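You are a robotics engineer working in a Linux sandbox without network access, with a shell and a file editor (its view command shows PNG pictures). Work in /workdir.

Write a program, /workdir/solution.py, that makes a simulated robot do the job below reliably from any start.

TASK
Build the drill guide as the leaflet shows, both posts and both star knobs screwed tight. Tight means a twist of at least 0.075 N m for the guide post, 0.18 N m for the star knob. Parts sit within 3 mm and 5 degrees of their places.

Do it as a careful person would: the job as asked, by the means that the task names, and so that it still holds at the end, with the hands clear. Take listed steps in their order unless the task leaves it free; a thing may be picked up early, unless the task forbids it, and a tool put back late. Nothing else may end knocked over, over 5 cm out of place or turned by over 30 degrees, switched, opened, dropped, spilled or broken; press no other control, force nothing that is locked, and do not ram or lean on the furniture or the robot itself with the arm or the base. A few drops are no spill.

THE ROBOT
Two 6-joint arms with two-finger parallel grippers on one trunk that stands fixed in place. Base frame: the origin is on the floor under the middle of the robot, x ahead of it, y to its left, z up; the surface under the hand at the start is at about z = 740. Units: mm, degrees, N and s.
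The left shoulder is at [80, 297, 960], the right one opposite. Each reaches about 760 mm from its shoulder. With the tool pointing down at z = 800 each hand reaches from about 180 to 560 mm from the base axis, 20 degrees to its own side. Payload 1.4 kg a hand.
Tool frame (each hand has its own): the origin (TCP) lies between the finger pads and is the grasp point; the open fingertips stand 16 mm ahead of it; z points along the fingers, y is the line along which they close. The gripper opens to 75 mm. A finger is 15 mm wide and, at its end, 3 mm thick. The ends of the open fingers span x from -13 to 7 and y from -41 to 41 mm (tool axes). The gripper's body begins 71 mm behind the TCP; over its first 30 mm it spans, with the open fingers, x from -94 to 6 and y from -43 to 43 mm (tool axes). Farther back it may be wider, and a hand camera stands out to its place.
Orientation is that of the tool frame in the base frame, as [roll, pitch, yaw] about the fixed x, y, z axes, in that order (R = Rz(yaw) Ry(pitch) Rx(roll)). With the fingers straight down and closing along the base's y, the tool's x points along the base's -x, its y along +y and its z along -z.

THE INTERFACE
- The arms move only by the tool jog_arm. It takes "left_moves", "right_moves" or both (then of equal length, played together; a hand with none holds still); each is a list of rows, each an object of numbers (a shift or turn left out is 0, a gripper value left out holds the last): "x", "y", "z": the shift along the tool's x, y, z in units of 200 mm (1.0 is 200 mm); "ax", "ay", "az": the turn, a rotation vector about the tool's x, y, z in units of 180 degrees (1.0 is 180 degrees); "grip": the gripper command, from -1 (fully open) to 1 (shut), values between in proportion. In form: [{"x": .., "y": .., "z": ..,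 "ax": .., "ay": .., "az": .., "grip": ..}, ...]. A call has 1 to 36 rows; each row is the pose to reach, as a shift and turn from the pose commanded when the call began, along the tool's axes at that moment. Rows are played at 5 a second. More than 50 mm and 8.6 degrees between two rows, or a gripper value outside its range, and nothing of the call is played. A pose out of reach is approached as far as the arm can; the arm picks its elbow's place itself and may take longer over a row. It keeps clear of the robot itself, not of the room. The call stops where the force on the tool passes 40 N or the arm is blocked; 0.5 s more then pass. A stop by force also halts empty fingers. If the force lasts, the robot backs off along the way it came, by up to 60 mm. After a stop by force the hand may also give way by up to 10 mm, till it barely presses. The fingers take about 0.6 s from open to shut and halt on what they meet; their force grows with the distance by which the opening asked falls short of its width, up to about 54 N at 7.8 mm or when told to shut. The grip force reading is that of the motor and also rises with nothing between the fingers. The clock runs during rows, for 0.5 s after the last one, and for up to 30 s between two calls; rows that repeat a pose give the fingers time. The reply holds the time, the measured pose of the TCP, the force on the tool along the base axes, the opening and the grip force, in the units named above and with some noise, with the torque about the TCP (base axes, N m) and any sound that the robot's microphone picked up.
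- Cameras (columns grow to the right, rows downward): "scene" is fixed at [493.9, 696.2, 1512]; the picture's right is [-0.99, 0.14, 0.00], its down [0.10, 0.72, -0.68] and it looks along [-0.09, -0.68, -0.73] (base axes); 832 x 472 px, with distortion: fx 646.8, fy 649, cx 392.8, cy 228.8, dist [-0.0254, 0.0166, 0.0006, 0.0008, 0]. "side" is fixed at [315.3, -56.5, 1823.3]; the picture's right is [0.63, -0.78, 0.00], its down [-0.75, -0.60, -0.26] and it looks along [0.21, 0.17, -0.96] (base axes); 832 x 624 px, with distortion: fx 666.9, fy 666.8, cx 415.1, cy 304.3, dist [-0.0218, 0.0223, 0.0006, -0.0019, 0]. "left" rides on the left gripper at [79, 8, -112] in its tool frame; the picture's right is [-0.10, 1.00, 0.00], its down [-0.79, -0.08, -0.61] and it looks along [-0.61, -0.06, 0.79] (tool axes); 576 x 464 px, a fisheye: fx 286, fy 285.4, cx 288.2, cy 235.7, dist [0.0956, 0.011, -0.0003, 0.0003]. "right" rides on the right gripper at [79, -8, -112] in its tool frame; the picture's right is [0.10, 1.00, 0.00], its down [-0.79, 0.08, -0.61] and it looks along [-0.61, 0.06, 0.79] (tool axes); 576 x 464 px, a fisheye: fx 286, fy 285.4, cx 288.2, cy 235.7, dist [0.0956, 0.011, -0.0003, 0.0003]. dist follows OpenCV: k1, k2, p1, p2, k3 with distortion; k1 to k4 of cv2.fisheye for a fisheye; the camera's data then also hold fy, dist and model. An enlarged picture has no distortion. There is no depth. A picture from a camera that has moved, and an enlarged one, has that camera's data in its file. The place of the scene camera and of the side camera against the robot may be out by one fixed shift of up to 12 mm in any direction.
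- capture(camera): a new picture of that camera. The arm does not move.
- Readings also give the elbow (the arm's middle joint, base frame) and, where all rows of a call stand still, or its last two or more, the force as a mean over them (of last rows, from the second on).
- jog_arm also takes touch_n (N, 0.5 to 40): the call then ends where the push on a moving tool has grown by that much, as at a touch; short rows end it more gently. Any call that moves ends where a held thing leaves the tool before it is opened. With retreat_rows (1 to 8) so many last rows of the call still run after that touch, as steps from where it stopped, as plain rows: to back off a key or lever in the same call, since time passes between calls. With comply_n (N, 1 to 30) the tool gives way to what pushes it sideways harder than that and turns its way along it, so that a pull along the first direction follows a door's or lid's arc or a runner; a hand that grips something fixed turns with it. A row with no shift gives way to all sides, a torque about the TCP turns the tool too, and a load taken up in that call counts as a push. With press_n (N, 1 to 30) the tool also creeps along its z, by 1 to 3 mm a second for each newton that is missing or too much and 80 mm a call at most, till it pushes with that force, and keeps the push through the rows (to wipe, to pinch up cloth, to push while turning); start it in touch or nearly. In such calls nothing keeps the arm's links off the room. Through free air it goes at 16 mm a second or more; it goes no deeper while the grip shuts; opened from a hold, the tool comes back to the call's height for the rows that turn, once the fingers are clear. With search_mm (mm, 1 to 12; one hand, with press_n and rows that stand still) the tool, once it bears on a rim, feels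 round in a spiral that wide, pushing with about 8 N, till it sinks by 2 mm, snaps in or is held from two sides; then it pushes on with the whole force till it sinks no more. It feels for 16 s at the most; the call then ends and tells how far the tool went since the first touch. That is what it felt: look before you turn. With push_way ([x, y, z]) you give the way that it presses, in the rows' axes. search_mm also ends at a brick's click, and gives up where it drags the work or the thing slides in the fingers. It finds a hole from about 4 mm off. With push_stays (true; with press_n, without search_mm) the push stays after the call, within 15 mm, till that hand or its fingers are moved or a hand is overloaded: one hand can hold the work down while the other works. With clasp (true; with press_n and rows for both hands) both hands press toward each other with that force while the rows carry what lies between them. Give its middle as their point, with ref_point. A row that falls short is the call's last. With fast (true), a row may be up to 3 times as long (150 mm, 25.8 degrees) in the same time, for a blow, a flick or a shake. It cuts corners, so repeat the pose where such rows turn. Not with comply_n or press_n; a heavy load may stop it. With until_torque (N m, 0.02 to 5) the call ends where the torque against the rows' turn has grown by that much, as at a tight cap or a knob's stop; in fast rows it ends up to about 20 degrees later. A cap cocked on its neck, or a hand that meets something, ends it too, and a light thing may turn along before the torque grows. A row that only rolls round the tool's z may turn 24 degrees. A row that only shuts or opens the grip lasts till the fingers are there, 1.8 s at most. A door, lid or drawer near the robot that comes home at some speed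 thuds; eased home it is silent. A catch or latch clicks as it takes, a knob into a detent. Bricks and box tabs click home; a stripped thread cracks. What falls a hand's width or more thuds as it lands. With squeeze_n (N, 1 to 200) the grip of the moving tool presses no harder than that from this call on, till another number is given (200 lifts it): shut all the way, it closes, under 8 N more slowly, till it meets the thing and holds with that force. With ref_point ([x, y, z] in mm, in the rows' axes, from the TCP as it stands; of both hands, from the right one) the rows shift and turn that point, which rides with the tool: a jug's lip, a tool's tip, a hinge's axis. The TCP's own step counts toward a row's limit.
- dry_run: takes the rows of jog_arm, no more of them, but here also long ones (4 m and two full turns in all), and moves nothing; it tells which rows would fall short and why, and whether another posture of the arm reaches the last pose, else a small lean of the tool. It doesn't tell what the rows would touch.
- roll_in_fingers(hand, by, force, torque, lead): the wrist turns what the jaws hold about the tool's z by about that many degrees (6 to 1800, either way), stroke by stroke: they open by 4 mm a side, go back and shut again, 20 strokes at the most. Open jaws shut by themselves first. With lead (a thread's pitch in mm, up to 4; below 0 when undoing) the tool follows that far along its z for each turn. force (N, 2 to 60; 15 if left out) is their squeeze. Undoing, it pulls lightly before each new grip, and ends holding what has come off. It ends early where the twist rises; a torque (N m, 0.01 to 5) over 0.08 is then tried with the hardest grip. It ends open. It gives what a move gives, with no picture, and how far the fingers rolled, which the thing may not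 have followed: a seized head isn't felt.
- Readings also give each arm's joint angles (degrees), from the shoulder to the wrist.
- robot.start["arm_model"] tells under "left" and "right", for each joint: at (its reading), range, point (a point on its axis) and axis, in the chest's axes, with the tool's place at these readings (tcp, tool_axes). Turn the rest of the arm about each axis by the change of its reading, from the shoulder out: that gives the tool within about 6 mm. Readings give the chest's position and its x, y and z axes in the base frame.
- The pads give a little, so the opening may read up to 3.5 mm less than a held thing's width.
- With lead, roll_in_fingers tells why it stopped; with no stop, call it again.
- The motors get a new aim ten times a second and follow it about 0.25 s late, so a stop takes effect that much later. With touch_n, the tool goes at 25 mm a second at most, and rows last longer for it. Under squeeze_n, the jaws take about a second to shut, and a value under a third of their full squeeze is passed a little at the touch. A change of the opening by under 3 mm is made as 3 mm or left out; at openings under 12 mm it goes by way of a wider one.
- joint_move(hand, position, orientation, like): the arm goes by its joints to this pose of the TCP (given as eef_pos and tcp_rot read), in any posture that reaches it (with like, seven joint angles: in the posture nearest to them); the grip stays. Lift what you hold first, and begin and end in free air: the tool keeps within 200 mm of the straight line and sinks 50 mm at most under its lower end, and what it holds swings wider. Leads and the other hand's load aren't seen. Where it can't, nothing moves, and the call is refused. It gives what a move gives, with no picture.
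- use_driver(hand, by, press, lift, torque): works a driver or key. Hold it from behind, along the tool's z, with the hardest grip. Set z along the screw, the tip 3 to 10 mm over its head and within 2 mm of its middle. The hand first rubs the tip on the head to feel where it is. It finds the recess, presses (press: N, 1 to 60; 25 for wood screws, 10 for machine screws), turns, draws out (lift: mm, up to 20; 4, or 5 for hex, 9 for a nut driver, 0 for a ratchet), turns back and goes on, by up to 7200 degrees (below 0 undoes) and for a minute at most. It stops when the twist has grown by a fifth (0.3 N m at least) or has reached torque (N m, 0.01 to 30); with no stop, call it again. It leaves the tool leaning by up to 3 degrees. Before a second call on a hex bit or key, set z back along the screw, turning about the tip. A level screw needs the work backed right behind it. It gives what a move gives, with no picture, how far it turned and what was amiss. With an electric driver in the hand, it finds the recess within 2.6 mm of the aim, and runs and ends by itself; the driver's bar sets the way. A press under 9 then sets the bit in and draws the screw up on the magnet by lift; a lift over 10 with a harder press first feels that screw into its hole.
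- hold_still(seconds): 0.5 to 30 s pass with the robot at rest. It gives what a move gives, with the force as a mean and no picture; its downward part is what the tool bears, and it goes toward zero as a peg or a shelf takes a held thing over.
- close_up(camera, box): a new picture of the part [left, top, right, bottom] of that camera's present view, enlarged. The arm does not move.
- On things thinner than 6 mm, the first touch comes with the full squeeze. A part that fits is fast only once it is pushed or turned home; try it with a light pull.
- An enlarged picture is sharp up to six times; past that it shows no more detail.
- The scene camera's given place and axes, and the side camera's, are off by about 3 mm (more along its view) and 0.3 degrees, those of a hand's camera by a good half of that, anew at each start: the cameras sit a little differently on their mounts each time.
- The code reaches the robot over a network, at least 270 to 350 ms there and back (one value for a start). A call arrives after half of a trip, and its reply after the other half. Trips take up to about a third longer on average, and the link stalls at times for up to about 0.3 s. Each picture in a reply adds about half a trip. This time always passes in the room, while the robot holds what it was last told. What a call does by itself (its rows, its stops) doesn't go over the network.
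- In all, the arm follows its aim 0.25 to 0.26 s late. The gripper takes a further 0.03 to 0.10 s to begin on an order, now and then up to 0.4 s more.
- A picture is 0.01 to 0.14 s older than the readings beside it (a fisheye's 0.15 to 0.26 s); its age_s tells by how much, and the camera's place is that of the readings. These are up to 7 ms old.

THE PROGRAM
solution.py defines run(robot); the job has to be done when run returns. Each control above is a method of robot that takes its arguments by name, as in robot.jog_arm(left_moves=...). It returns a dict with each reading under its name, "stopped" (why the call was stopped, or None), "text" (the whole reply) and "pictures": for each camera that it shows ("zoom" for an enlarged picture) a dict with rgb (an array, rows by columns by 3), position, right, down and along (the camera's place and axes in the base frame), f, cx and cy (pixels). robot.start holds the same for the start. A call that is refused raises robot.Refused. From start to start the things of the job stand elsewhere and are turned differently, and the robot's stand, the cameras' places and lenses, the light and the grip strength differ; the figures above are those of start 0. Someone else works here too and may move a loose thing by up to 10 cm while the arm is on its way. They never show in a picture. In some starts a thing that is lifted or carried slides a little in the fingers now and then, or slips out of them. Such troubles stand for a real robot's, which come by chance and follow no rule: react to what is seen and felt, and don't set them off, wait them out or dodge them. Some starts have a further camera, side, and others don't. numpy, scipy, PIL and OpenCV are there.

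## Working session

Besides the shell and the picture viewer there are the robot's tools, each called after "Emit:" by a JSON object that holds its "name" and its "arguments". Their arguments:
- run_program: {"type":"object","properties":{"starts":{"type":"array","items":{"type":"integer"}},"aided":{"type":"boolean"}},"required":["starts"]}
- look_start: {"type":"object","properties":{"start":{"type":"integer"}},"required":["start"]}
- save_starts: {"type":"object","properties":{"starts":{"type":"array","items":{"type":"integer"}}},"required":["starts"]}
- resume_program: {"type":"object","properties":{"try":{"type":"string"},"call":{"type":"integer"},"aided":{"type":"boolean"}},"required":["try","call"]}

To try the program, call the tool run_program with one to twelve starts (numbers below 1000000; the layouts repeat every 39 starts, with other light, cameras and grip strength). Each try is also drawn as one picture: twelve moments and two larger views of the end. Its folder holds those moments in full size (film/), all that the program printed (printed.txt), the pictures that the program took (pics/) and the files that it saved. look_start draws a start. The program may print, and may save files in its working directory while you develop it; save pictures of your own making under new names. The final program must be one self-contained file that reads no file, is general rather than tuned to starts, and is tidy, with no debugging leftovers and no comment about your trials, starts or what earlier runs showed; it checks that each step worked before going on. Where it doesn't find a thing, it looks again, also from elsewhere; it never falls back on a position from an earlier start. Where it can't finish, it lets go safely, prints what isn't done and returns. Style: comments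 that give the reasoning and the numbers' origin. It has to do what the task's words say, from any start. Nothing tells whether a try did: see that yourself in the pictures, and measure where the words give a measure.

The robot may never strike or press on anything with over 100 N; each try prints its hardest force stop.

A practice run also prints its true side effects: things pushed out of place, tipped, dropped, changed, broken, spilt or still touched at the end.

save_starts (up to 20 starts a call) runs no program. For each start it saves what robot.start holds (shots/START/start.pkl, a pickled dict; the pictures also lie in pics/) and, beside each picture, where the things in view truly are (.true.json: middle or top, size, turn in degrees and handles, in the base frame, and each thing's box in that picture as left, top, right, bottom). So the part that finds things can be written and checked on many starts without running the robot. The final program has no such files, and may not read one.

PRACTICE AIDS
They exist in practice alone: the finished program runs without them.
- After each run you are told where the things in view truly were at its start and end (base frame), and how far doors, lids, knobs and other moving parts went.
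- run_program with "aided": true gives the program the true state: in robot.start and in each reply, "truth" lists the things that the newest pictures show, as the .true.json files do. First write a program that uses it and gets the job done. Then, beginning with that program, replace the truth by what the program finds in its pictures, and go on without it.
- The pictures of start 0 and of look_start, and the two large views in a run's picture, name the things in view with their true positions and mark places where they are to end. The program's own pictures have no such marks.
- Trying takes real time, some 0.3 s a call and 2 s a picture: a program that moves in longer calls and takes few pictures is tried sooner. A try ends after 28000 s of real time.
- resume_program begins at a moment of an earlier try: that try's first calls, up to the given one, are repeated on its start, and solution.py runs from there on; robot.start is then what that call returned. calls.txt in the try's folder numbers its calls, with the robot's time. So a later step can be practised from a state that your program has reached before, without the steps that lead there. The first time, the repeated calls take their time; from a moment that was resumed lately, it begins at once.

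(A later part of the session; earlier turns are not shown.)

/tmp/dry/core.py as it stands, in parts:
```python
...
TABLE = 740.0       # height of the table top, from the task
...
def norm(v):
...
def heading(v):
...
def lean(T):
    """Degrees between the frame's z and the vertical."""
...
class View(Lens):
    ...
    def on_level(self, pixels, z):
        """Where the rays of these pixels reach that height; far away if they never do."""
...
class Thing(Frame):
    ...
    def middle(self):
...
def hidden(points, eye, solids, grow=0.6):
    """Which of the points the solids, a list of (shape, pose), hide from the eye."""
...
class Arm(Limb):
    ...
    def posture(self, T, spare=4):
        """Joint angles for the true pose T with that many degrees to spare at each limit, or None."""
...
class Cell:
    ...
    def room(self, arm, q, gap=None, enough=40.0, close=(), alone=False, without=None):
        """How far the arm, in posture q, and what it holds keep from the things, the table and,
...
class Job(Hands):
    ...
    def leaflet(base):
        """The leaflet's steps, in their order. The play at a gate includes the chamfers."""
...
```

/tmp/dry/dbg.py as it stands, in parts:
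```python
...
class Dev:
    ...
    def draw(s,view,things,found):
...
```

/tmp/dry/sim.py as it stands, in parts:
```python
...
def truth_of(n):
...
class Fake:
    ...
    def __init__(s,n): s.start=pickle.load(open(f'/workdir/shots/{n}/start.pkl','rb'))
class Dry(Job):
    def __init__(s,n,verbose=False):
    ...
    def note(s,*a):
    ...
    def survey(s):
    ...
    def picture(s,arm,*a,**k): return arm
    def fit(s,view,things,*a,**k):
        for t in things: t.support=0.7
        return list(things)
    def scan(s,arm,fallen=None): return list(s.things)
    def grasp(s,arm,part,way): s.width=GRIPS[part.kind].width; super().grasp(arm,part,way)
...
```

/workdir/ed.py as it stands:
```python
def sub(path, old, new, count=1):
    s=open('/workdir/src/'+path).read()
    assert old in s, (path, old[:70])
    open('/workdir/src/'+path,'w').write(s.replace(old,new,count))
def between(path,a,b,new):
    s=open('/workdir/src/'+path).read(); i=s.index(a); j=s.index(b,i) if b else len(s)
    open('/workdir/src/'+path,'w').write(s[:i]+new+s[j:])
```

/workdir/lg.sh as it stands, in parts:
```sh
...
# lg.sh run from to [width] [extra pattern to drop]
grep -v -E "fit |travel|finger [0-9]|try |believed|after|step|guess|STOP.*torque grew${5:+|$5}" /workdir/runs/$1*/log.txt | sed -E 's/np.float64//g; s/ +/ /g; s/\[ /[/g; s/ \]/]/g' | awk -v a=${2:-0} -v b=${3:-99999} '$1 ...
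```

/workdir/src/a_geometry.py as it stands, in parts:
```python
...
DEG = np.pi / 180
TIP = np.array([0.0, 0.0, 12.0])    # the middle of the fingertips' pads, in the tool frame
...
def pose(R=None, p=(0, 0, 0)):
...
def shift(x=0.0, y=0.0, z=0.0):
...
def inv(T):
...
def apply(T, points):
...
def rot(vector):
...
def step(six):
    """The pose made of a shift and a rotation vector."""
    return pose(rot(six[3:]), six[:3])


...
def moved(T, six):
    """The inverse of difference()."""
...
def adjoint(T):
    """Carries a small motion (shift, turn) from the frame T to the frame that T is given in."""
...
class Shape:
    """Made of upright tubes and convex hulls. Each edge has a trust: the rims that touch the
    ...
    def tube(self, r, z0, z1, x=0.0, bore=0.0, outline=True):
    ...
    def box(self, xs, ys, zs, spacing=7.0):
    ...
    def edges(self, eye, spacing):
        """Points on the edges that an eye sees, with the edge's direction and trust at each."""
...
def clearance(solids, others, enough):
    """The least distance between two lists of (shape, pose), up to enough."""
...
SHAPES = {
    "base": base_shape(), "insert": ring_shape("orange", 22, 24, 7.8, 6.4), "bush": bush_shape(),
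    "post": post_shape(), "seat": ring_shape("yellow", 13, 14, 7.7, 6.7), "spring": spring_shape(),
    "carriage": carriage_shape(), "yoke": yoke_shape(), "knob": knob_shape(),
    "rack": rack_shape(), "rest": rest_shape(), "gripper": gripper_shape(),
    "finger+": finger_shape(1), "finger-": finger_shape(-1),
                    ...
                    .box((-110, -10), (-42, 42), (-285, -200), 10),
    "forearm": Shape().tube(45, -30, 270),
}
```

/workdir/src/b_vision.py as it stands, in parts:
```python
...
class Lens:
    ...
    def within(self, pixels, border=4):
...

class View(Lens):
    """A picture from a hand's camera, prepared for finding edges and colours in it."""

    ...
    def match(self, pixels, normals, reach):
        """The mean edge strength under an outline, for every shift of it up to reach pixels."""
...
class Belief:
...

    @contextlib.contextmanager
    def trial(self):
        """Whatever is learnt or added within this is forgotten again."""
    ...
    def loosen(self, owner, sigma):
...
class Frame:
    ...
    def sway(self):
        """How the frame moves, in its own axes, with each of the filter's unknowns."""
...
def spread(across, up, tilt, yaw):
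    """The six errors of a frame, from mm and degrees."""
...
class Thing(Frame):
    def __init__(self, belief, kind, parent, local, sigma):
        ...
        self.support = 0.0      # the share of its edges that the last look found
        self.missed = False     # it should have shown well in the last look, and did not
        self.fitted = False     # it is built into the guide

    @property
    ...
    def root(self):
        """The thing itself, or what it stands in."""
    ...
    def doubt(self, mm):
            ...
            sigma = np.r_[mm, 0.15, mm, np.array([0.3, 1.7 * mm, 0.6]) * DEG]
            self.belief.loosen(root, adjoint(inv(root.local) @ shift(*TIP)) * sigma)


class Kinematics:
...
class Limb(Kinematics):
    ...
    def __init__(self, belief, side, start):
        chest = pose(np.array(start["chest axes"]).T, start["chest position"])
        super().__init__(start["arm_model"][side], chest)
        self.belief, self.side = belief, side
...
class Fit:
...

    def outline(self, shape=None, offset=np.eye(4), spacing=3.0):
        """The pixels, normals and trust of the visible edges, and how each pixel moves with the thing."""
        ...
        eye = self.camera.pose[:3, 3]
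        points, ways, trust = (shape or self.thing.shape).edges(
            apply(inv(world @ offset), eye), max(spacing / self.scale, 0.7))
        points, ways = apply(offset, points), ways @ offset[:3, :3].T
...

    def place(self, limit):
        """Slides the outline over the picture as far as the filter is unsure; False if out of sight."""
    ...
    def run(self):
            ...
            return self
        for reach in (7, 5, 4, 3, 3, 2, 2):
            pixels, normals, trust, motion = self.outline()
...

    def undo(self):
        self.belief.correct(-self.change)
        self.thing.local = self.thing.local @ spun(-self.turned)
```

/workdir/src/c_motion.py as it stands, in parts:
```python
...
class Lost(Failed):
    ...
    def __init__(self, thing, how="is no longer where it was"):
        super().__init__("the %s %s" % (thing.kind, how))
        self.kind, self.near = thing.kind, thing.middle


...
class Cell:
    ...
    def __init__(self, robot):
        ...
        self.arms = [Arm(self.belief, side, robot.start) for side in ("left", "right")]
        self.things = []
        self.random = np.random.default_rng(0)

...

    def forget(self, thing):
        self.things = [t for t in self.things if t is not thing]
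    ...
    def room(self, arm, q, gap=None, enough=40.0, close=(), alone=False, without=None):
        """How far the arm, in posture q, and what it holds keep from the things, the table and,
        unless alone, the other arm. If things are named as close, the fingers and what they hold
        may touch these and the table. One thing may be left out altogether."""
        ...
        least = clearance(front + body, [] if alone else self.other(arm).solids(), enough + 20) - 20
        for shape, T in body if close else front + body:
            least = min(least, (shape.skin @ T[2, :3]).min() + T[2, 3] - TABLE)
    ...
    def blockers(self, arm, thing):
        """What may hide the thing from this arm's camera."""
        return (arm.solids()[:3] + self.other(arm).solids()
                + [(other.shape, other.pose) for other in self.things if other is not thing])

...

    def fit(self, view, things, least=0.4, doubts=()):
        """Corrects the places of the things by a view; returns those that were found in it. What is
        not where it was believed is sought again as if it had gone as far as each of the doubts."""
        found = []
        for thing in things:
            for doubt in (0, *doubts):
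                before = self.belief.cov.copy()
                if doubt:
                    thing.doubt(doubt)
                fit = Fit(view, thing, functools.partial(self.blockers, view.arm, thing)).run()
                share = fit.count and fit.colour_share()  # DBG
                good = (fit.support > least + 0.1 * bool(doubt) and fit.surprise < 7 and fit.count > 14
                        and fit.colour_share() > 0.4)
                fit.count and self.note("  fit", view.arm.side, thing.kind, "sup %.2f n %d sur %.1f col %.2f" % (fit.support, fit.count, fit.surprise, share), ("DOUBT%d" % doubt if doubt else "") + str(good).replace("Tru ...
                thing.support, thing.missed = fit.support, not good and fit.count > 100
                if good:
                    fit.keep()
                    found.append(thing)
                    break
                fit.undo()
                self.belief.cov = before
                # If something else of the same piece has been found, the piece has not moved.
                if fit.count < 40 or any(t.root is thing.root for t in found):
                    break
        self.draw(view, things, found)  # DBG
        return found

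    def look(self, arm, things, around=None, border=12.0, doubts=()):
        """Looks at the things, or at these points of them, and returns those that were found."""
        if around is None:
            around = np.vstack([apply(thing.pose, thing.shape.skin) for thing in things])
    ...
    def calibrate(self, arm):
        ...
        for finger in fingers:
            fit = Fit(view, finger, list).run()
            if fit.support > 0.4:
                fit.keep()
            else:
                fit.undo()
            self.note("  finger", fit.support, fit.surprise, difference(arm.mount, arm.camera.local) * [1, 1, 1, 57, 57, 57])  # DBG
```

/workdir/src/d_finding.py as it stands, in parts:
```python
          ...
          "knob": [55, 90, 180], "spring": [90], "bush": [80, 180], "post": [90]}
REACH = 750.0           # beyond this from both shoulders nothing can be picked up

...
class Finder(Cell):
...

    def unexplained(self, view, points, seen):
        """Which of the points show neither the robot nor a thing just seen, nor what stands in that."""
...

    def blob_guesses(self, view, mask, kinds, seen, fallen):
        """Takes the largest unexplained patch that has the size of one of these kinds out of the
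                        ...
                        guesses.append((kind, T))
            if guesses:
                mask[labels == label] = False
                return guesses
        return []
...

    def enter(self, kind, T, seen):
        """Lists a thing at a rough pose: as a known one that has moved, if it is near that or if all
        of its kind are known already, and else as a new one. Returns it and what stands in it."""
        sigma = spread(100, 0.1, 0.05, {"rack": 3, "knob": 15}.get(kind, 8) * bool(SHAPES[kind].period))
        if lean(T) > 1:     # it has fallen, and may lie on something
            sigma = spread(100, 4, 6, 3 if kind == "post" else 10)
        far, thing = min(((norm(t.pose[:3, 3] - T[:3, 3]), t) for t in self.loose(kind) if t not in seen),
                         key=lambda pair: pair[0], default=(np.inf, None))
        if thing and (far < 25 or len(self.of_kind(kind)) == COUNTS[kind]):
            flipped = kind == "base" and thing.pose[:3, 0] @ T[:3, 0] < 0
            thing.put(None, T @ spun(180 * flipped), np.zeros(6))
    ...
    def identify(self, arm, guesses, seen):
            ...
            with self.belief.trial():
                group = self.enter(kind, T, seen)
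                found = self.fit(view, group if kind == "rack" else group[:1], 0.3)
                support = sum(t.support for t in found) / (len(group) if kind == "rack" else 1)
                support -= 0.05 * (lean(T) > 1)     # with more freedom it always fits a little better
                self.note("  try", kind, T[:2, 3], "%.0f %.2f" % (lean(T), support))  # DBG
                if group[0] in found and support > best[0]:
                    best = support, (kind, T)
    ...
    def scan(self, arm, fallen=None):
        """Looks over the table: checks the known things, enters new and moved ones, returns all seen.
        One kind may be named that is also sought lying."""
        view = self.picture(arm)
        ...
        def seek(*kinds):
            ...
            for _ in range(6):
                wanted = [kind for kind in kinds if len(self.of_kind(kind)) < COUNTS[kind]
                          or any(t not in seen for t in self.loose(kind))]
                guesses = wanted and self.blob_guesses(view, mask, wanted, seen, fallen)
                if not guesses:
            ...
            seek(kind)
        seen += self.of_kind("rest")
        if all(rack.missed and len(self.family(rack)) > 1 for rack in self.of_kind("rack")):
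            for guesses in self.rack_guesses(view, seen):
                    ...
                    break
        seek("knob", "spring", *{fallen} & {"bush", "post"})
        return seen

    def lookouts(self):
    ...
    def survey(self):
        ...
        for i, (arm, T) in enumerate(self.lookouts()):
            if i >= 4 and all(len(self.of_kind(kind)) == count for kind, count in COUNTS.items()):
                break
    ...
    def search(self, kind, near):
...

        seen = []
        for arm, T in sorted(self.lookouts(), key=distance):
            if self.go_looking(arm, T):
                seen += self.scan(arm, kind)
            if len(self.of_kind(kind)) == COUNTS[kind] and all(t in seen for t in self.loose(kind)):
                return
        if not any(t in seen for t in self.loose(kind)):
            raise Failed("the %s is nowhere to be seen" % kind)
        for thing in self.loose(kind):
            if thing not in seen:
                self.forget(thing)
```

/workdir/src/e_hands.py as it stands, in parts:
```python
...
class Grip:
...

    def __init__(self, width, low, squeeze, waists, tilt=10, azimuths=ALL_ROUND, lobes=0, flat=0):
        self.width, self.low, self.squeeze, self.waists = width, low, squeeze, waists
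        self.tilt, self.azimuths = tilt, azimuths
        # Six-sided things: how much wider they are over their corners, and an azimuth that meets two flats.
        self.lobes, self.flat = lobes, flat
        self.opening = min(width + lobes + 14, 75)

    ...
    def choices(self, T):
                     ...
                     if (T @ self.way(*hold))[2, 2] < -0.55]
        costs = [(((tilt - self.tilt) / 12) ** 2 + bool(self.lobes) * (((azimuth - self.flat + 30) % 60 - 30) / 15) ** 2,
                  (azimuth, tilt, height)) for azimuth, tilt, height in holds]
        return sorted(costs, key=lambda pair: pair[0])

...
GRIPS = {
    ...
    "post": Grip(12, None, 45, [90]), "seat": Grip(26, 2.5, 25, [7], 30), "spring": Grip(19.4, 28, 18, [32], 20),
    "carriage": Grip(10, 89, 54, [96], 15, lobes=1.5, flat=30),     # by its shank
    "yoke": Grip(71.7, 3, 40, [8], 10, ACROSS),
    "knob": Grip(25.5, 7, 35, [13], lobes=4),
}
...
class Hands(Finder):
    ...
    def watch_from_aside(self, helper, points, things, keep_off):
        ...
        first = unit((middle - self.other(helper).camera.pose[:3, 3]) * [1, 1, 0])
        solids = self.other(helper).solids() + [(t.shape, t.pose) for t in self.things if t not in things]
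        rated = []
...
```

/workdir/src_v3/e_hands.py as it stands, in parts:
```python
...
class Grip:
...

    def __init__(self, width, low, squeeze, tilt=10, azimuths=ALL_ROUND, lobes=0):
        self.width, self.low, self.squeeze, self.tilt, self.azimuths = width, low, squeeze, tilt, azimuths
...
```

View /workdir/pics/m.png

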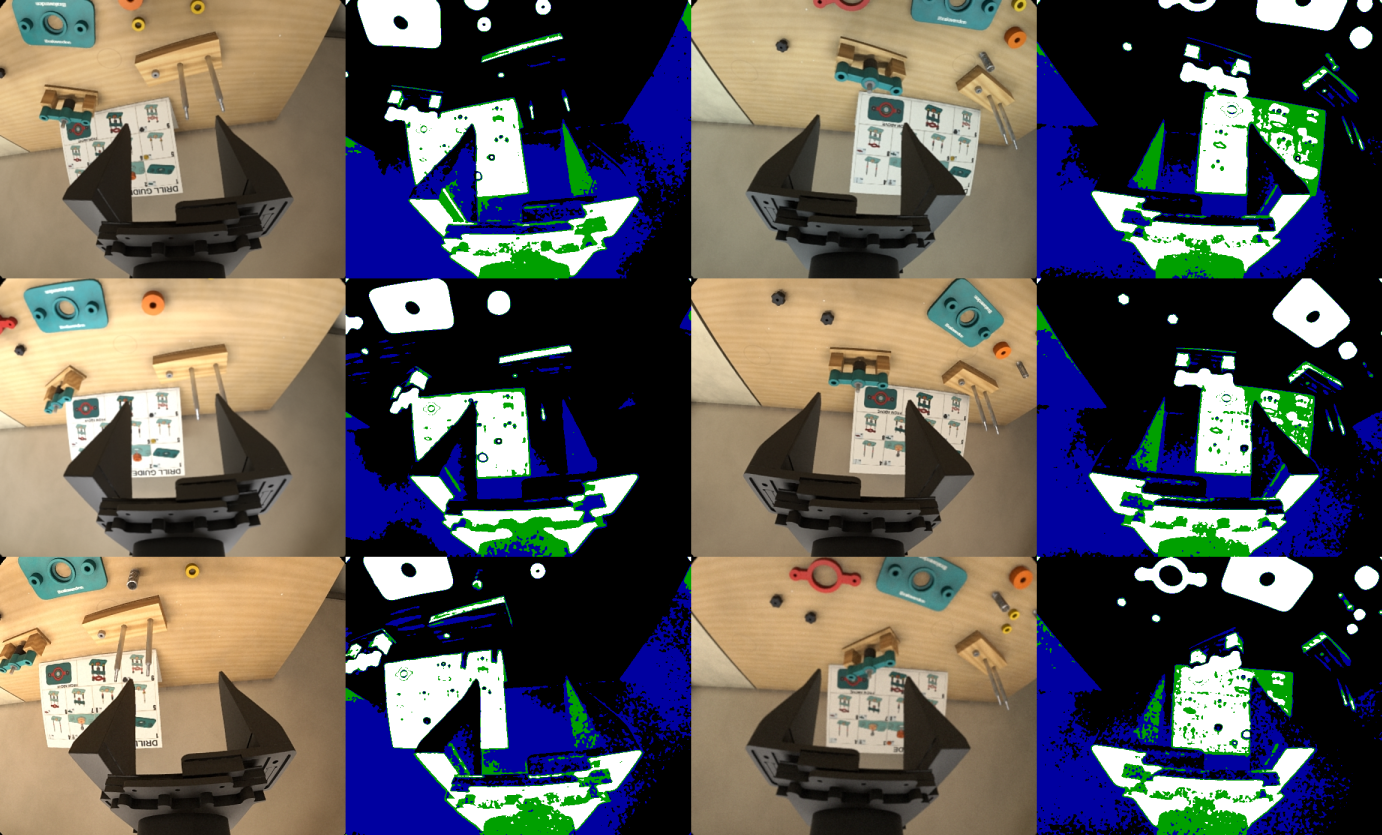

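```bash
cd /workdir; cp -r src src_v4; cat > /tmp/e1.py <<'E'
import sys; sys.path.insert(0,'/workdir')
from ed import *
# geometry
sub('a_geometry.py','''    """The pose made of a shift and a rotation vector."""
    return pose(rot(six[3:]), six[:3])''','''    """The pose reached by shifting and turning (a rotation vector) at the same time."""
    half = rot(np.divide(six[3:], 2))
    return pose(half @ half, half @ six[:3])''')
sub('a_geometry.py','''    "forearm": Shape().tube(45, -30, 270),
''','''    "forearm": Shape().tube(45, -30, 270),
    # The robot's own platform and mast, in the chest's frame, and the foot of an arm under its shoulder.
    "trunk": Shape().box((-150, 172), (-445, 445), (-220, -96), 300).tube(50, -96, 500, -38),
    "foot": Shape().tube(60, -60, 75),
''')
# belief
between('b_vision.py','    @contextlib.contextmanager\n    def trial','    def forget','''    def saved(self):
        return self.cov.copy(), dict(self.rows), [dict(vars(owner)) for owner in self.rows]

    def restore(self, saved):
        self.cov, self.rows, states = saved
        for owner, state in zip(self.rows, states):
            vars(owner).update(state)

    @contextlib.contextmanager
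    def trial(self):
        """Whatever is learnt or added within this is forgotten again."""
        saved = self.saved()
        yield
        self.restore(saved)

''')
sub('b_vision.py','''        self.missed = False     # it should have shown well in the last look, and did not
''','''        self.missed = False     # it should have shown well in the last look, and did not
        self.proof = 0.0        # its best support so far; each look that misses it takes some away
''')
sub('b_vision.py','''            self.belief.loosen(root, adjoint(inv(root.local) @ shift(*TIP)) * sigma)
''','''            self.belief.loosen(root, adjoint(inv(root.local) @ shift(*TIP)) * sigma)
            self.belief.loosen(root, spread(0, 0, 0, mm * bool(root.shape.period)))
''')
between('b_vision.py','    def place(self, limit):','        for reach in (7, 5','''    def open_turns(self):
        """The axes about which the filter is unsure of the thing by over 4 degrees, as rows for
        solve(), and a list of angles to try about them, each with the motion that it makes."""
        H = self.sway()
        cov = H @ self.belief.cov @ H.T
        axes = np.eye(6)[3:6 if self.thing.shape.period else 5]
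        variances, ways = np.linalg.eigh(axes @ cov @ axes.T)
        wide = variances > (4 * DEG) ** 2
        axes, variances = ways.T[wide] @ axes, variances[wide]
        counts = np.minimum(2 * np.sqrt(variances) / DEG, (self.thing.shape.period or 180) / 2) // 5
        grid = itertools.product(*(np.arange(-n, n + 1) * 5 * DEG for n in counts))
        return axes, [(np.array(angles), cov @ axes.T @ (angles / variances)) for angles in grid]

    def place(self, limit, axes, turns):
        """Slides the outline, with each of the turns, over the picture as far as the filter is
        unsure, and takes the best match. False if the thing is out of sight."""
        pixels, normals, trust, motion = self.outline(spacing=5)
        if self.view.within(pixels).sum() < 10:
            return False
        G = motion.mean(0) @ self.sway()
        unsure = G @ self.belief.cov @ G.T + 4 * np.eye(2)
        reach = int(min(3.5 * np.sqrt(np.linalg.eigvalsh(unsure)[1]), limit))
        grid = np.stack(np.meshgrid(*[np.arange(-reach, reach + 1)] * 2), 2) + G @ self.change
        likely = np.exp(-0.012 * np.einsum("ijk,kl,ijl->ij", grid, np.linalg.inv(unsure), grid))
        best = -1, None, None
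        for angles, change in turns:
            outline = self.outline(step(change), 5)[:2] if change.any() else (pixels, normals)
            if len(outline[0]) > 0.5 * len(pixels):
                score = self.view.match(*outline, reach) * likely
                if score.max() > best[0]:
                    row, column = np.unravel_index(score.argmax(), score.shape)
                    best = score.max(), angles, np.array([column, row]) - reach
        _, angles, slide = best
        firm = np.full(len(axes), DEG ** -2)
        if angles.any():
            self.solve(axes, angles, firm, np.inf)
            motion = self.outline(spacing=5)[3]
        if len(motion):
            self.solve(np.r_[motion.mean(0), axes], np.r_[slide, 0 * angles], np.r_[1, 1, firm], np.inf)
        return True

    def run(self):
        """Finds the thing near its believed pose and sets support: the share of its edges seen."""
        self.change = np.zeros(len(self.belief.cov))
        self.support, self.count, self.surprise = 0.0, 0, 0.0
        axes, turns = self.open_turns()
        if not self.place(self.limit, axes, turns) or not self.place(12, axes, [turns[len(turns) // 2]]):
            return self
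''')
sub('b_vision.py','def outline(self, shape=None, offset=np.eye(4), spacing=3.0):','def outline(self, offset=np.eye(4), spacing=3.0):')
sub('b_vision.py','''        points, ways, trust = (shape or self.thing.shape).edges(
            apply(inv(world @ offset), eye), max(spacing / self.scale, 0.7))''','''        points, ways, trust = self.thing.shape.edges(apply(inv(world @ offset), eye), max(spacing / self.scale, 0.7))''')
between('b_vision.py','\n    def undo(self):',None,'')
sub('b_vision.py','''        chest = pose(np.array(start["chest axes"]).T, start["chest position"])
        super().__init__(start["arm_model"][side], chest)''','''        super().__init__(start["arm_model"][side], chest_pose(start))''')
sub('b_vision.py','''class View(Lens):''','''def chest_pose(readings):
    return pose(np.array(readings["chest axes"]).T, readings["chest position"])


class View(Lens):''')
# cell
sub('c_motion.py','''        self.things = []
        self.random''','''        self.fixtures = [(SHAPES["trunk"], chest_pose(robot.start))]
        self.fixtures += [(SHAPES["foot"], shift(*arm.shoulder)) for arm in self.arms]
        self.things = []
        self.random''')
sub('c_motion.py','''        for shape, T in body if close else front + body:''','''        least = clearance(front + body, self.fixtures, least)
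        for shape, T in body if close else front + body:''')
sub('c_motion.py','''keep from the things, the table and,
        unless alone, the other arm. If things''','''keep from the things, the table, the
        trunk and, unless alone, the other arm. If things''')
between('c_motion.py','    def fit(self, view, things','    def look(','''    def fit(self, view, things, least=0.4, doubts=()):
        """Corrects the places of the things by a view; returns those that were found in it. What is
        not where it was believed is sought again as if it had gone as far as each of the doubts."""
        found = []
        for thing in things:
            # A hand sees what it holds from so near that a right match gets 0.55 and more.
            enough = max(least, 0.5 * (thing.parent is view.arm))
            for doubt in (0, *doubts):
                before = self.belief.saved()
                if doubt:
                    thing.doubt(doubt)
                fit = Fit(view, thing, functools.partial(self.blockers, view.arm, thing)).run()
                share = fit.count and fit.colour_share()  # DBG
                good = (fit.support > max(enough, least + 0.1 * bool(doubt)) and fit.surprise < 7
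                        and fit.count > 14 and fit.colour_share() > 0.4)
                fit.count and self.note("  fit", view.arm.side, thing.kind, "sup %.2f n %d sur %.1f col %.2f" % (fit.support, fit.count, fit.surprise, share), ("DOUBT%d" % doubt if doubt else "") + str(good).replace("True", "ok" if doubt else "True"))  # DBG
                if good:
                    fit.keep()
                    found.append(thing)
                    break
                self.belief.restore(before)
                # If something else of the same piece has been found, the piece has not moved.
                if fit.count < 40 or any(t.root is thing.root for t in found):
                    break
            thing.support, thing.missed = fit.support, not good and fit.count > 100
            thing.proof = max(thing.proof, fit.support) if good else thing.proof * np.exp(-fit.count / 120)
        self.draw(view, things, found)  # DBG
        return found

''')
sub('c_motion.py','''            fit = Fit(view, finger, list).run()
            if fit.support > 0.4:
                fit.keep()
            else:
                fit.undo()''','''            before = self.belief.saved()
            fit = Fit(view, finger, list).run()
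            if fit.support > 0.4:
                fit.keep()
            else:
                self.belief.restore(before)''')
sub('c_motion.py','''        super().__init__("the %s %s" % (thing.kind, how))
        self.kind, self.near = thing.kind, thing.middle''','''        super().__init__("the %s %s" % (thing.kind, how))
        self.kind, self.near = thing.kind, thing.middle
        thing.proof = 0.0''')
E
python3 /tmp/e1.py && ./build.sh && python3 - <<'E'
import sys; sys.path.insert(0,'/workdir/dev')
from sim import *
s=Dry(0); print(s.arms[0].points, s.arms[0].shoulder)
print([ (n, Fake(n).start['chest position']) for n in (0,5,11,20)])
E
```

```text
[[  60.1  300.1  919.1]
 [  79.8  296.8  960. ]
 [ 101.6  293.1 1223.1]
 [ 348.5  251.7 1254.3]
 [ 387.5  245.2 1180.3]
 [ 348.5  251.8 1145. ]] [ 60.1 300.1 919.1]
[(0, [0.1, 0.1, 960.0]), (5, [-0.1, 0.0, 960.0]), (11, [-0.2, -0.0, 959.9]), (20, [0.1, -0.1, 960.0])]
```

```bash
cd /workdir; cat > /tmp/e2.py <<'E'
import sys; sys.path.insert(0,'/workdir')
from ed import *
F='d_finding.py'
sub(F,'''REACH = 750.0 ''','''SURE = 0.5              # chance likenesses seldom get a support this high
REACH = 750.0 ''')
between(F,'    def unexplained(','    def blob_guesses','''    def all_found(self, kind):
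        return len(self.of_kind(kind)) == COUNTS[kind] and all(t.proof > SURE for t in self.loose(kind))

    def unexplained(self, view, points, seen):
        """Which of the points show neither the robot nor a thing that is surely there."""
        arm, eye = view.arm, view.arm.camera.pose[:3, 3]
        known = [(t.shape, t.pose) for t in self.things
                 if t in seen or t.root.proof > SURE or t.parent in seen + self.arms or t.kind == "rest"]
        return ~(hidden(points, eye, arm.solids()[:3], 3) | hidden(points, eye, known, 4)
                 | hidden(points, eye, self.other(arm).solids(), 25))

    def amid_table(self, view, patch, seen):
        """Whether mostly table shows round a patch of the picture. Round the leaflet's drawings it
        doesn't: the table keeps its tint within 0.12 even in shadow, and paper is 0.18 or more off."""
        inner, outer = (cv2.dilate(np.uint8(patch), np.ones((size, size))) for size in (5, 15))
        ring = np.argwhere(outer > inner)
        ring = ring[self.unexplained(view, view.on_level(ring[:, ::-1], TABLE), seen)]
        return (norm(view.tint[tuple(ring.T)] - view.arm.table_tint) < 0.15).sum() >= 0.5 * len(ring)

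''')
sub(F,'''            if guesses:
                mask[labels == label] = False
                return guesses''','''            # The carriage is raised, and may show against the leaflet.
            if guesses and ("carriage" in kinds or self.amid_table(view, labels == label, seen)):
                mask[labels == label] = False
                return guesses''')
between(F,'    def enter(','        if thing and (far','''    def enter(self, kind, T, seen):
        """Lists a thing at a rough pose: as a known one that was near there, as the least sure one if
        all of its kind are known already, and else as a new one. Returns it and what stands in it."""
        sigma = spread(100, 0.1, 0.05, {"rack": 3, "knob": 15}.get(kind, 8) * bool(SHAPES[kind].period))
        if lean(T) > 1:     # it has fallen, and may lie on something
            sigma = spread(100, 4, 3, 3 if kind == "post" else 10)
        near = [t for t in self.loose(kind) if t not in seen and norm(t.pose[:3, 3] - T[:3, 3]) < 25]
''')
sub(F,'''        if thing and (far < 25 or len(self.of_kind(kind)) == COUNTS[kind]):
''','''        if near or len(self.of_kind(kind)) == COUNTS[kind]:
            thing = min(near or self.loose(kind), key=lambda t: t.proof)
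            thing.proof *= not near
''')
sub(F,'''                group = self.enter(kind, T, seen)
                found =''','''                group = self.enter(kind, T, seen)
                rival = group[0].proof + 0.08
                found =''')
sub(F,'if group[0] in found and support > best[0]:','if group[0] in found and support > max(best[0], rival):')
sub(F,'''                wanted = [kind for kind in kinds if len(self.of_kind(kind)) < COUNTS[kind]
                          or any(t not in seen for t in self.loose(kind))]
''','''                wanted = [kind for kind in kinds if not self.all_found(kind)]
''')
sub(F,'''        seen += self.of_kind("rest")
''','')
sub(F,'''        """Looks over the table: checks the known things, enters new and moved ones, returns all seen.
        One kind may be named that is also sought lying."""''','''        """Looks over the table: checks the known things, and enters new and moved ones. One kind may
        be named that is also sought lying."""''')
sub(F,'''{"bush", "post"})
        return seen
''','''{"bush", "post"})
''')
sub(F,'''all(len(self.of_kind(kind)) == count for kind, count in COUNTS.items()):''','''all(self.all_found(kind) for kind in COUNTS if kind != "rack"):''')
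between(F,'''        seen = []
        for arm, T in sorted(self.lookouts()''',None,'''        for arm, T in sorted(self.lookouts(), key=distance):
            if self.go_looking(arm, T):
                self.scan(arm, kind)
            if self.all_found(kind):
                return
        gone = [thing for thing in self.loose(kind) if thing.proof < SURE / 2]
        if gone == self.loose(kind):
            raise Failed("the %s is nowhere to be seen" % kind)
        for thing in gone:
            self.forget(thing)
''')
F='c_motion.py'
sub(F,'''        return (arm.solids()[:3] + self.other(arm).solids()
''','''        return (arm.solids()[:3] + self.other(arm).solids() + self.fixtures
''')
F='e_hands.py'
sub(F,'''        solids = self.other(helper).solids() + [(t.shape, t.pose) for t in self.things if t not in things]''','''        solids = self.other(helper).solids() + self.fixtures
        solids += [(t.shape, t.pose) for t in self.things if t not in things]''')
sub(F,'''    "carriage": Grip(10, 89, 54, [96], 15, lobes=1.5, flat=30),     # by its shank''','''    "carriage": Grip(10, 89, 54, [96], 15, range(30, 360, 60), 1.5),    # by two flats of its shank''')
sub(F,'azimuths=ALL_ROUND, lobes=0, flat=0):','azimuths=ALL_ROUND, lobes=0):')
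sub(F,'''        # Six-sided things: how much wider they are over their corners, and an azimuth that meets two flats.
        self.lobes, self.flat = lobes, flat
''','''        self.lobes = lobes      # how much wider a six-sided thing is over its corners
''')
sub(F,'''        costs = [(((tilt - self.tilt) / 12) ** 2 + bool(self.lobes) * (((azimuth - self.flat + 30) % 60 - 30) / 15) ** 2,
                  (azimuth, tilt, height)) for azimuth, tilt, height in holds]
        return sorted(costs, key=lambda pair: pair[0])''','''        return sorted(((((hold[1] - self.tilt) / 12) ** 2, hold) for hold in holds), key=lambda pair: pair[0])''')
sub(F,'''"knob": Grip(25.5, 7, 35, [13], lobes=4),''','''"knob": Grip(25.5, 7, 35, [13], 10, range(0, 360, 60), 4),''')
E
python3 /tmp/e2.py && ./build.sh && sed -i 's/    def scan(s,arm,fallen=None): return list(s.things)/    def scan(s,arm,fallen=None): pass/; s/for t in things: t.support=0.7/for t in things: t.support=t.proof=0.7/' dev/sim.py && cd dev && (python3 sim.py 28 0 10 12 8 & python3 sim.py 4 11 13 1 2; wait)
```

```text
28 GAVE UP 8s 360,0,90 r-0/10 |in l-1/20 v3 |bu [FAILED no hand can bring a bush to its place] [FAILED no hand can bring a bush to its place] [FAILED no hand can bring a bush to its place] [FAILED no hand can bring a bush to its place] [FAILED no hand can bring a bush to its place] [FAILED no hand can bring a bush to its place] [FAILED no hand can bring a bush to its place] [FAILED no hand can bring a bush to its place]
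4 ok 22s 360,20,90 l-2/20 |in l-2/20 v3 |bu l-12/44 v3 |po l-13/52 l-13/52 v4 sl10/160 v1 |po l-13/52 v2 sr10/160 v-1 |se l-1/28 l-1/28 v4 |se l-1/28 v4 |sp l-1/20 l-1/20 v4 |sp l-1/20 v4 |ca r-9/44 v3 |yo r-2/10 v4 |kn r-2/20 r-3/20 v4 sl10/160 v2 |kn r-1/10 v4 sr10/160 v-1
0 ok 21s 360,0,90 l-2/20 |in l-1/10 v2 |bu l-12/44 v3 |po l-8/44 l-9/44 v3 sr10/160 v-1 |po l-9/44 v2 sl10/160 v1 |se l-1/28 l-1/28 v4 |se l-1/28 v4 |sp l-1/20 l-1/20 v4 |sp l-1/20 v4 |ca r-13/52 v3 |yo r-0/10 v4 |kn r-1/20 r-1/20 v4 sl10/160 v2 |kn r-1/10 v4 sr10/160 v-0
11 ok 24s 360,0,90 r-1/10 |in l-1/10 v3 |bu l-7/28 v3 |po l-2/28 l-1/20 v3 sr10/160 v-1 |po l-3/28 v2 sl10/160 v1 |se l-1/28 l-1/28 v4 |se l-1/28 v4 |sp l-1/20 l-1/20 v4 |sp l-1/20 v4 |ca r-15/52 v3 |yo r-2/10 v4 |kn r-1/20 r-1/20 v4 sl10/160 v2 |kn r-0/10 v4 sr10/160 v-0
10 ok 28s 360,0,90 r-0/10 |in l-1/10 v3 |bu r-10/44 v3 |po l-6/36 l-3/28 v3 sr10/160 v-1 |po l-5/36 v2 sl10/160 v1 |se l-0/28 l-1/28 v4 |se l-1/28 v4 |sp l-1/20 l-1/20 v4 |sp l-1/20 v4 |ca r-2/20 v3 |yo r-1/10 v4 |kn r-2/20 r-2/20 v4 sl10/160 v2 |kn r-1/10 v4 sr10/160 v-0
13 ok 36s 340,-60,90 |in l-1/10 v3 |bu l-6/28 v4 |po l-6/36 l-5/36 v4 sl10/160 v-1 |po l-6/36 v3 sr10/160 v-2 |se l-1/36 l-1/28 v4 |se l-1/36 v4 |sp l-0/20 l-1/20 v4 |sp l-3/36 v4 |ca r-4/28 v4 |yo r-3/10 v4 |kn r-2/20 r-1/20 v4 sl20/140 v2 |kn r-1/10 v4 sr10/160 v-2
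12 ok 35s 340,-20,90 r-0/10 |in l-0/10 v1 |bu l-8/36 v2 |po l-9/44 l-9/44 v2 sr10/160 v1 |po l-9/44 v2 sr10/160 v-1 |se l-1/28 l-0/28 v4 |se l-1/28 v3 |sp l-1/20 l-1/20 v4 |sp l-1/28 v4 |ca r-14/52 v3 |yo r-1/10 v4 |kn r-2/20 r-1/20 v4 sl10/160 v1 |kn r-2/20 v4 sr10/160 v-0
1 ok 30s 360,0,90 r-0/10 |in l-0/10 v3 |bu l-7/28 v2 |po l-5/36 l-5/36 v3 sr10/160 v-1 |po l-5/36 v2 sl10/160 v1 |se l-3/28 l-1/28 v4 |se l-3/28 v4 |sp l-1/20 l-1/20 v4 |sp l-1/20 v4 |ca r-3/28 v4 |yo r-1/10 v4 |kn r-1/20 r-1/20 v4 sl10/160 v2 |kn r-1/10 v4 sr10/160 v-0
8 ok 25s 360,20,90 l-1/10 |in l-1/10 v3 |bu l-8/28 v3 |po l-3/28 l-3/28 v4 sl10/160 v1 |po l-3/28 v2 sr10/160 v-1 |se l-1/28 l-1/28 v4 |se l-1/28 v3 |sp l-1/20 l-1/20 v4 |sp l-1/20 v4 |ca r-6/36 v3 |yo r-2/20 v4 |kn r-2/20 r-3/20 v4 sl10/160 v2 |kn r-2/20 v4 sr10/160 v-0
2 ok 18s 360,-20,90 r-0/10 |in l-1/10 v1 |bu l-8/28 v2 |po l-5/36 l-3/28 v2 sl10/160 v1 |po l-6/36 v2 sr10/160 v-1 |se l-1/28 l-1/28 v4 |se l-1/28 v3 |sp l-1/20 l-1/20 v4 |sp l-1/28 v4 |ca r-10/44 v3 |yo r-1/10 v4 |kn r-1/20 r-2/20 v4 sl10/160 v2 |kn r-1/10 v4 sr10/160 v-0
```

```bash
cd /workdir; cat > /tmp/e3.py <<'E'
import sys; sys.path.insert(0,'/workdir')
from ed import *
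F='e_hands.py'
sub(F,'''    "carriage": Grip(10, 89, 54, [96], 15, range(30, 360, 60), 1.5),    # by two flats of its shank''','''    "carriage": Grip(10, 89, 54, [96], 15, lobes=1.5, flat=30),     # by its shank''')
sub(F,'azimuths=ALL_ROUND, lobes=0):','azimuths=ALL_ROUND, lobes=0, flat=0):')
sub(F,'''        self.lobes = lobes      # how much wider a six-sided thing is over its corners
''','''        # Six-sided things: how much wider they are over their corners, and an azimuth that meets two
        # flats. Taken at another, they turn in the fingers.
        self.lobes, self.flat = lobes, flat
''')
sub(F,'''        return sorted(((((hold[1] - self.tilt) / 12) ** 2, hold) for hold in holds), key=lambda pair: pair[0])''','''        costs = [(((tilt - self.tilt) / 12) ** 2 + bool(self.lobes) * (((azimuth - self.flat + 30) % 60 - 30) / 7) ** 2,
                  (azimuth, tilt, height)) for azimuth, tilt, height in holds]
        return sorted(costs, key=lambda pair: pair[0])''')
sub(F,'''"knob": Grip(25.5, 7, 35, [13], 10, range(0, 360, 60), 4),''','''"knob": Grip(25.5, 7, 35, [13], lobes=4),''')
E
python3 /tmp/e3.py && ./build.sh; cd dev; python3 - <<'E'
from sim import *
s=Dry(28); s.survey()
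for t in s.things: print(t.kind,t.middle.round(),round(heading(t.pose[:,0])))
b=s.of_kind('bush')[0]; g=GRIPS['bush']
for arm in s.arms:
  for tilt in (20,28,36,44,52,60):
    row=[]
    for az in range(-60,91,10):
        T=shift(*b.pose[:3,3])@g.way(az,tilt); q=arm.posture(T); q2=arm.posture(shift(z=35)@T)
        row.append('  .' if q is None or q2 is None else '%3.0f'%min(s.room(arm,x,g.opening,14,[b,b.parent],alone=True) for x in (q,q2)))
    print(arm.side,tilt,' '.join(row))
E
```

```text
base [453. -64. 753.] -99
insert [532.  70. 752.] -80
seat [549. 166. 747.] -96
seat [433. 258. 747.] -96
spring [490. 163. 768.] -127
spring [476. 109. 768.] -84
carriage [ 695. -230.  806.] -72
yoke [ 446. -253.  748.] -93
knob [ 369. -381.  750.] 1
knob [ 562. -314.  750.] -5
rack [665. 127. 757.] -57
post [665. 127. 836.] -57
post [629. 181. 836.] -57
bush [698.  77. 770.] -57
rest [ 695. -230.  771.] -72
left 20   .   .   .   .   .   .   .   .   .   .   .   .   .   .   .   .
left 28   .   .   .   .   .   .   .   .   .   .   .   .   .   .   .   .
left 36   .   .   .   .   .   .   .   .   .   .   .   .   .   .   .   .
left 44   .   .   .   .   .   .   .   .   .   .   .   .   .   .   .   .
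left 52   .   .  -5  -5  -5  -5  -2   .   .   .   .   .   .   .   .   .
left 60   .  -8  -8  -5  -5  -6  -2   0   7   .   .   .   .   .   .   .
right 20   .   .   .   .   .   .   .   .   .   .   .   .   .   .   .   .
right 28   .   .   .   .   .   .   .   .   .   .   .   .   .   .   .   .
right 36   .   .   .   .   .   .   .   .   .   .   .   .   .   .   .   .
right 44   .   .   .   .   .   .   .   .   .   .   .   .   .   .   .   .
right 52   .   .   .   .   .   .   .   .   .   .   .   .   .   .   .   .
right 60   .   .   .   .   .   .   .   .   .   .   .   .   .   .   .   .
```

View /workdir/shots/28/pics/000_scene.png

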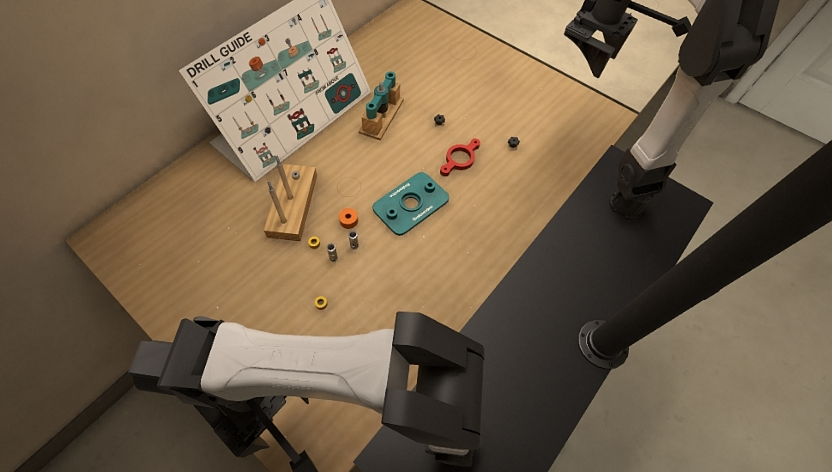

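```bash
cd /workdir; for k in insert bush post carriage yoke knob; do echo -n "$k: "; for s in 0 1 2 8 11 14; do awk -v k=$k '/=====/{c=$4} c==k && $3=="checked"{gsub(/[][]/," "); printf "%s(%.1f,%.1f) ", $6, sqrt($4*$4+$5*$5), sqrt($7*$7+$8*$8)}' runs/029_start$s/log.txt; done; echo; done; grep -h released runs/029_start{0,1,2,14}/log.txt | sed -E 's/np.float64//g; s/ +/ /g' | cut -d' ' -f4- | cut -c1-70 | head -24
```

```text
insert: 34.97(194.2,42.3) 34.83(192.8,42.9) 34.21(192.6,41.5) 33.98(192.2,42.3) 27.27(159.7,41.4) 24.42(113.2,33.2) 7.24(1.0,1.3) 7.19(0.6,1.2) -0.63(0.4,0.5) -1.04(1.4,0.2) -0.65(1.6,0.1) -0.48(0.9,0.5) 0.19(0.2,0.1) 0.31(1.2,0.1) 
bush: 1.17(1.6,0.5) 0.76(1.2,0.3) 0.55(1.1,0.4) 0.37(1.0,0.1) 0.71(0.4,0.3) 0.81(0.8,0.2) 
post: 4.98(0.4,0.2) 5.56(0.7,0.6) 4.73(0.6,0.2) 5.59(0.7,0.4) 5.17(0.0,0.1) 5.59(0.6,0.3) 4.58(0.3,0.0) 5.1(0.3,0.2) 4.68(0.2,0.2) 5.75(0.5,0.2) 5.53(0.2,0.2) 5.53(0.5,0.2) 
carriage: -1.8(0.2,0.4) -1.98(0.6,0.2) -2.11(0.4,0.1) 66.65(5.5,1.7) 63.26(5.8,1.6) 57.55(7.3,1.5) -47.11(31.8,0.7) -2.07(0.4,0.2) 
yoke: 0.73(0.5,0.2) 0.69(1.0,0.1) 0.42(1.0,0.2) 0.3(0.6,0.3) 
knob: 6.37(0.7,0.3) 6.19(0.7,0.3) 6.07(1.0,0.1) 5.97(0.9,0.3) 5.98(0.9,0.1) 5.91(0.9,0.3) 6.17(0.4,0.2) 5.89(1.0,0.0) 
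[0.64] [ 0.62 -0.67 1.98] [368, 13] z745 t180 y171
[1.43 0. ] [1.39 0.17 0.57] [369, 12] z749 t0 y-128
[1.49] [0.1 5.35 0.14] [370, -49] z757 t0 y-29
[1.44] [0.13 5.68 0.23] [364, 72] z757 t0 y-18
[1.53 0. 0. ] [0.39 0.13 1.74] [370, -48] z766 t0 y180
[1.58 0. 0. ] [ 0.39 -0.01 1.43] [365, 72] z766 t0 y-81
[1.59 0. 0. ] [1.29 0.59 0.19] [369, -47] z780 t0 y-127
[1.43 0. 0. ] [ 0.43 -0.2 0.21] [365, 71] z780 t0 y-74
[1.39 0. 0. ] [ 0.42 -2.08 0.24] [368, 12] z787 t0 y-87
[1.38 0. ] [0.45 0.45 0.18] [368, 11] z906 t0 y-87
[1.5] [0.53 6.47 0.25] [371, -48] z928 t0 y73
[1.49] [0.63 6.31 0.29] [365, 72] z928 t0 y23
released [0.83] [ 0.15 -0.1 0.25] [351, 4] z745 t0 y-118
[1.29 0. ] [0.48 0.36 0.71] [350, 3] z749 t0 y-140
[1.58] [0.52 4.83 0.41] [351, -57] z757 t0 y-50
[1.46] [0.37 5.42 0.26] [349, 64] z757 t0 y-29
[1.59 0. 0. ] [0.4 0.01 1.16] [352, -56] z766 t0 y-147
[1.57 0. 0. ] [ 0.47 -0.09 1.15] [349, 64] z766 t0 y-86
[1.53 0. 0. ] [0.41 0.37 0.34] [352, -56] z780 t0 y-122
[1.47 0. 0. ] [0.18 0.16 0.14] [350, 64] z780 t0 y-126
[1.47 0. 0. ] [ 0.3 -1.99 0.48] [351, 5] z787 t0 y-89
[1.41 0. ] [0.07 0.08 0.2 ] [351, 5] z906 t0 y-89
[1.51] [0.47 6.12 0.39] [352, -56] z928 t0 y71
[1.5] [0.77 6.08 0.38] [350, 64] z928 t0 y81
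```

```bash
cd /workdir/dev; python3 - <<'E'
from sim import *
import collections
C=collections.Counter()
for n in range(39):
    for t in truth_of(n): C[t['name'],t.get('tilt')]+=1
print(C)
print([t for t in truth_of(0) if t['name']=='centre insert'])
E
cd ..; grep -E "insert.*true|TRUTH moved insert|FAILED|closed|lifted" runs/029_start0/log.txt | head -30 | sed -E 's/ +/ /g' | cut -c1-130
```

```text
Counter({('spring seat', 0): 78, ('return spring', 0): 78, ('guide post', 0): 78, ('star knob', 0): 78, ('drill guide base', 0): 39, ('centre insert', 0): 39, ('drill bush', 0): 39, ('chuck carriage', 0): 39, ('top yoke', 0): 39, ('post rack', 0): 30, ('carriage rest', 0): 25})
[{'name': 'centre insert', 'centre': [495.0, 184.0, 752.0], 'size': [44.0, 43.0, 24.0], 'yaw': -59.0, 'tilt': 0, 'foot_top_z': [740.0, 764.0], 'box': [239, 213, 267, 243]}]
 7 2 insert believed [487.05 190.59 752.01] foot 740.0 lean 0.0 true [495. 184. 752.] [740. 764.] 0 -59.0
 41 44 closed 57.4 53.9 [1.25 1.27 2.14]
 43 46 lifted 57.4 [-1.6 -0.72 -6.11] [ 1.26 -0.09 0.45 0.02 -0.17 -0.3 ]
 56 68 TRUTH moved insert [503. 85. 752.] tilt 0 yaw -61.0
 58 70 FAILED the insert is no longer where it was
 61 73 insert believed [502.93 72.08 749.39] foot 761.4 lean 178.2 true [503. 85. 752.] [740. 764.] 0 -61.0
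 76 127 insert believed [500.57 75.13 751.02] foot 763.0 lean 178.5 true [503. 85. 752.] [740. 764.] 0 -61.0
 77 129 closed 43.0 31.2 [ 0.1 0.46 -0.52]
 79 131 lifted 43.0 [ 1.25 1.68 -2.35] [-1.55 -0.11 -1.21 -0.46 -0.95 1.06]
 79 131 insert believed [499.08 74.72 794.34] foot 806.3 lean 179.7 true [501. 84. 794.] [781. 806.] 1 -61.0
 84 143 TRUTH moved insert [ 299. -235. 762.] tilt 90 yaw 2.0
 86 145 insert believed [ 287.66 -241.5 763.68] foot 764.0 lean 91.5 true [ 302. -234. 762.] [733. 791.] 90 3.0
 98 164 insert believed [ 289.42 -241.46 762.46] foot 762.9 lean 92.1 true [ 302. -234. 762.] [733. 791.] 90 3.0
 99 166 closed 42.9 32.2 [-0.06 0.14 0.52]
101 168 lifted 42.9 [ 0.51 0.22 -2.45] [-0.62 0.01 0.66 -0.13 0.31 -0.13]
101 168 insert believed [ 288.31 -241.57 805.96] foot 806.5 lean 92.5 true [ 301. -235. 805.] [776. 834.] 90 3.0
126 198 FAILED the insert would not go in
151 223 FAILED the insert would not go in
176 248 FAILED the insert would not go in
201 273 FAILED the insert would not go in
226 299 FAILED the insert would not go in
251 326 FAILED the insert would not go in
307 402 closed 17.8 32.7 [-0.81 0.31 -0.16]
309 404 lifted 17.8 [ 0.32 -0.08 -2.72] [-2.52 -0.01 -0.24 -0.03 -0.54 -0.25]
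340 452 closed 11.1 35.6 [2.45 0.45 1.59]
342 454 lifted 11.1 [ 0.13 -0.39 -2.96] [ 2.29 0.15 -2.64 -0.22 2.14 0.17]
436 666 closed 11.2 42.5 [0.28 0.31 0.33]
438 668 lifted 11.2 [-5. -0.55 -2.9 ] [ 0.5 -0.1 -3.15 -0.07 1.25 0.12]
535 879 closed 25.1 20.9 [-0.19 -0.2 0.36]
537 881 lifted 24.9 [ 0.8 -0.06 -1.59] [-1.17 -0.05 -1.12 0.28 0.37 -0.05]
```

```bash
cd /workdir; awk '$1>=59 && $1<=61' runs/029_start0/log.txt | grep "try insert" | awk '{printf "%s/%s ", $(NF-1), $NF}'; echo; grep -n "released" runs/029_start0/log.txt | head -1;  grep -n "released" runs/029_start1/log.txt | head -1; ls runs/029_start0/pics | grep png | awk -F_ '$1>=286 && $1<=296' | tr '\n' ' '; ls runs/029_start0/pics | grep png | awk -F_ '$1>=59 && $1<=76' | tr '\n' ' '
```

```text
0/0.73 3/0.73 25/-0.05 25/-0.05 25/-0.05 25/-0.05 25/-0.05 25/-0.05 25/-0.05 25/-0.05 25/0.28 25/0.32 25/0.31 25/-0.05 90/0.34 90/-0.05 90/-0.05 90/0.25 90/-0.05 90/-0.05 90/-0.05 90/-0.05 90/0.38 90/0.37 90/-0.05 90/-0.05 155/0.27 155/0.34 155/0.40 155/0.37 155/0.30 155/0.30 155/-0.05 155/0.33 155/-0.05 155/0.28 155/0.34 155/-0.05 180/0.79 
573:286   370 released [0.64] [ 0.62 -0.67  1.98] [368, 13] z745 t180 y171
257: 90   104 released [0.83] [ 0.15 -0.1   0.25] [351, 4] z745 t0 y-118
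287_zoom.png 289_zoom.png 290_zoom.png 296_right.png 059_zoom.png 063_left.png 064_zoom.png 065_zoom.png 068_zoom.png 072_left.png 073_zoom.png 074_zoom.png 
```

```bash
cd /workdir; ls runs/029_start1/pics | grep png | awk -F_ '$1>=84 && $1<=92' | tr '\n' ' '; python3 mont.py 3 450 runs/029_start0/pics/064_zoom.png runs/029_start0/pics/074_zoom.png runs/029_start0/pics/289_zoom.png runs/029_start0/pics/290_zoom.png runs/029_start0/pics/287_zoom.png $(ls runs/029_start1/pics/*.png | awk -F'pics/' '{split($2,a,"_"); if (a[1]>=89 && a[1]<=92) print}' | tail -1)
```

```text
085_zoom.png 088_zoom.png 091_zoom.png 
```

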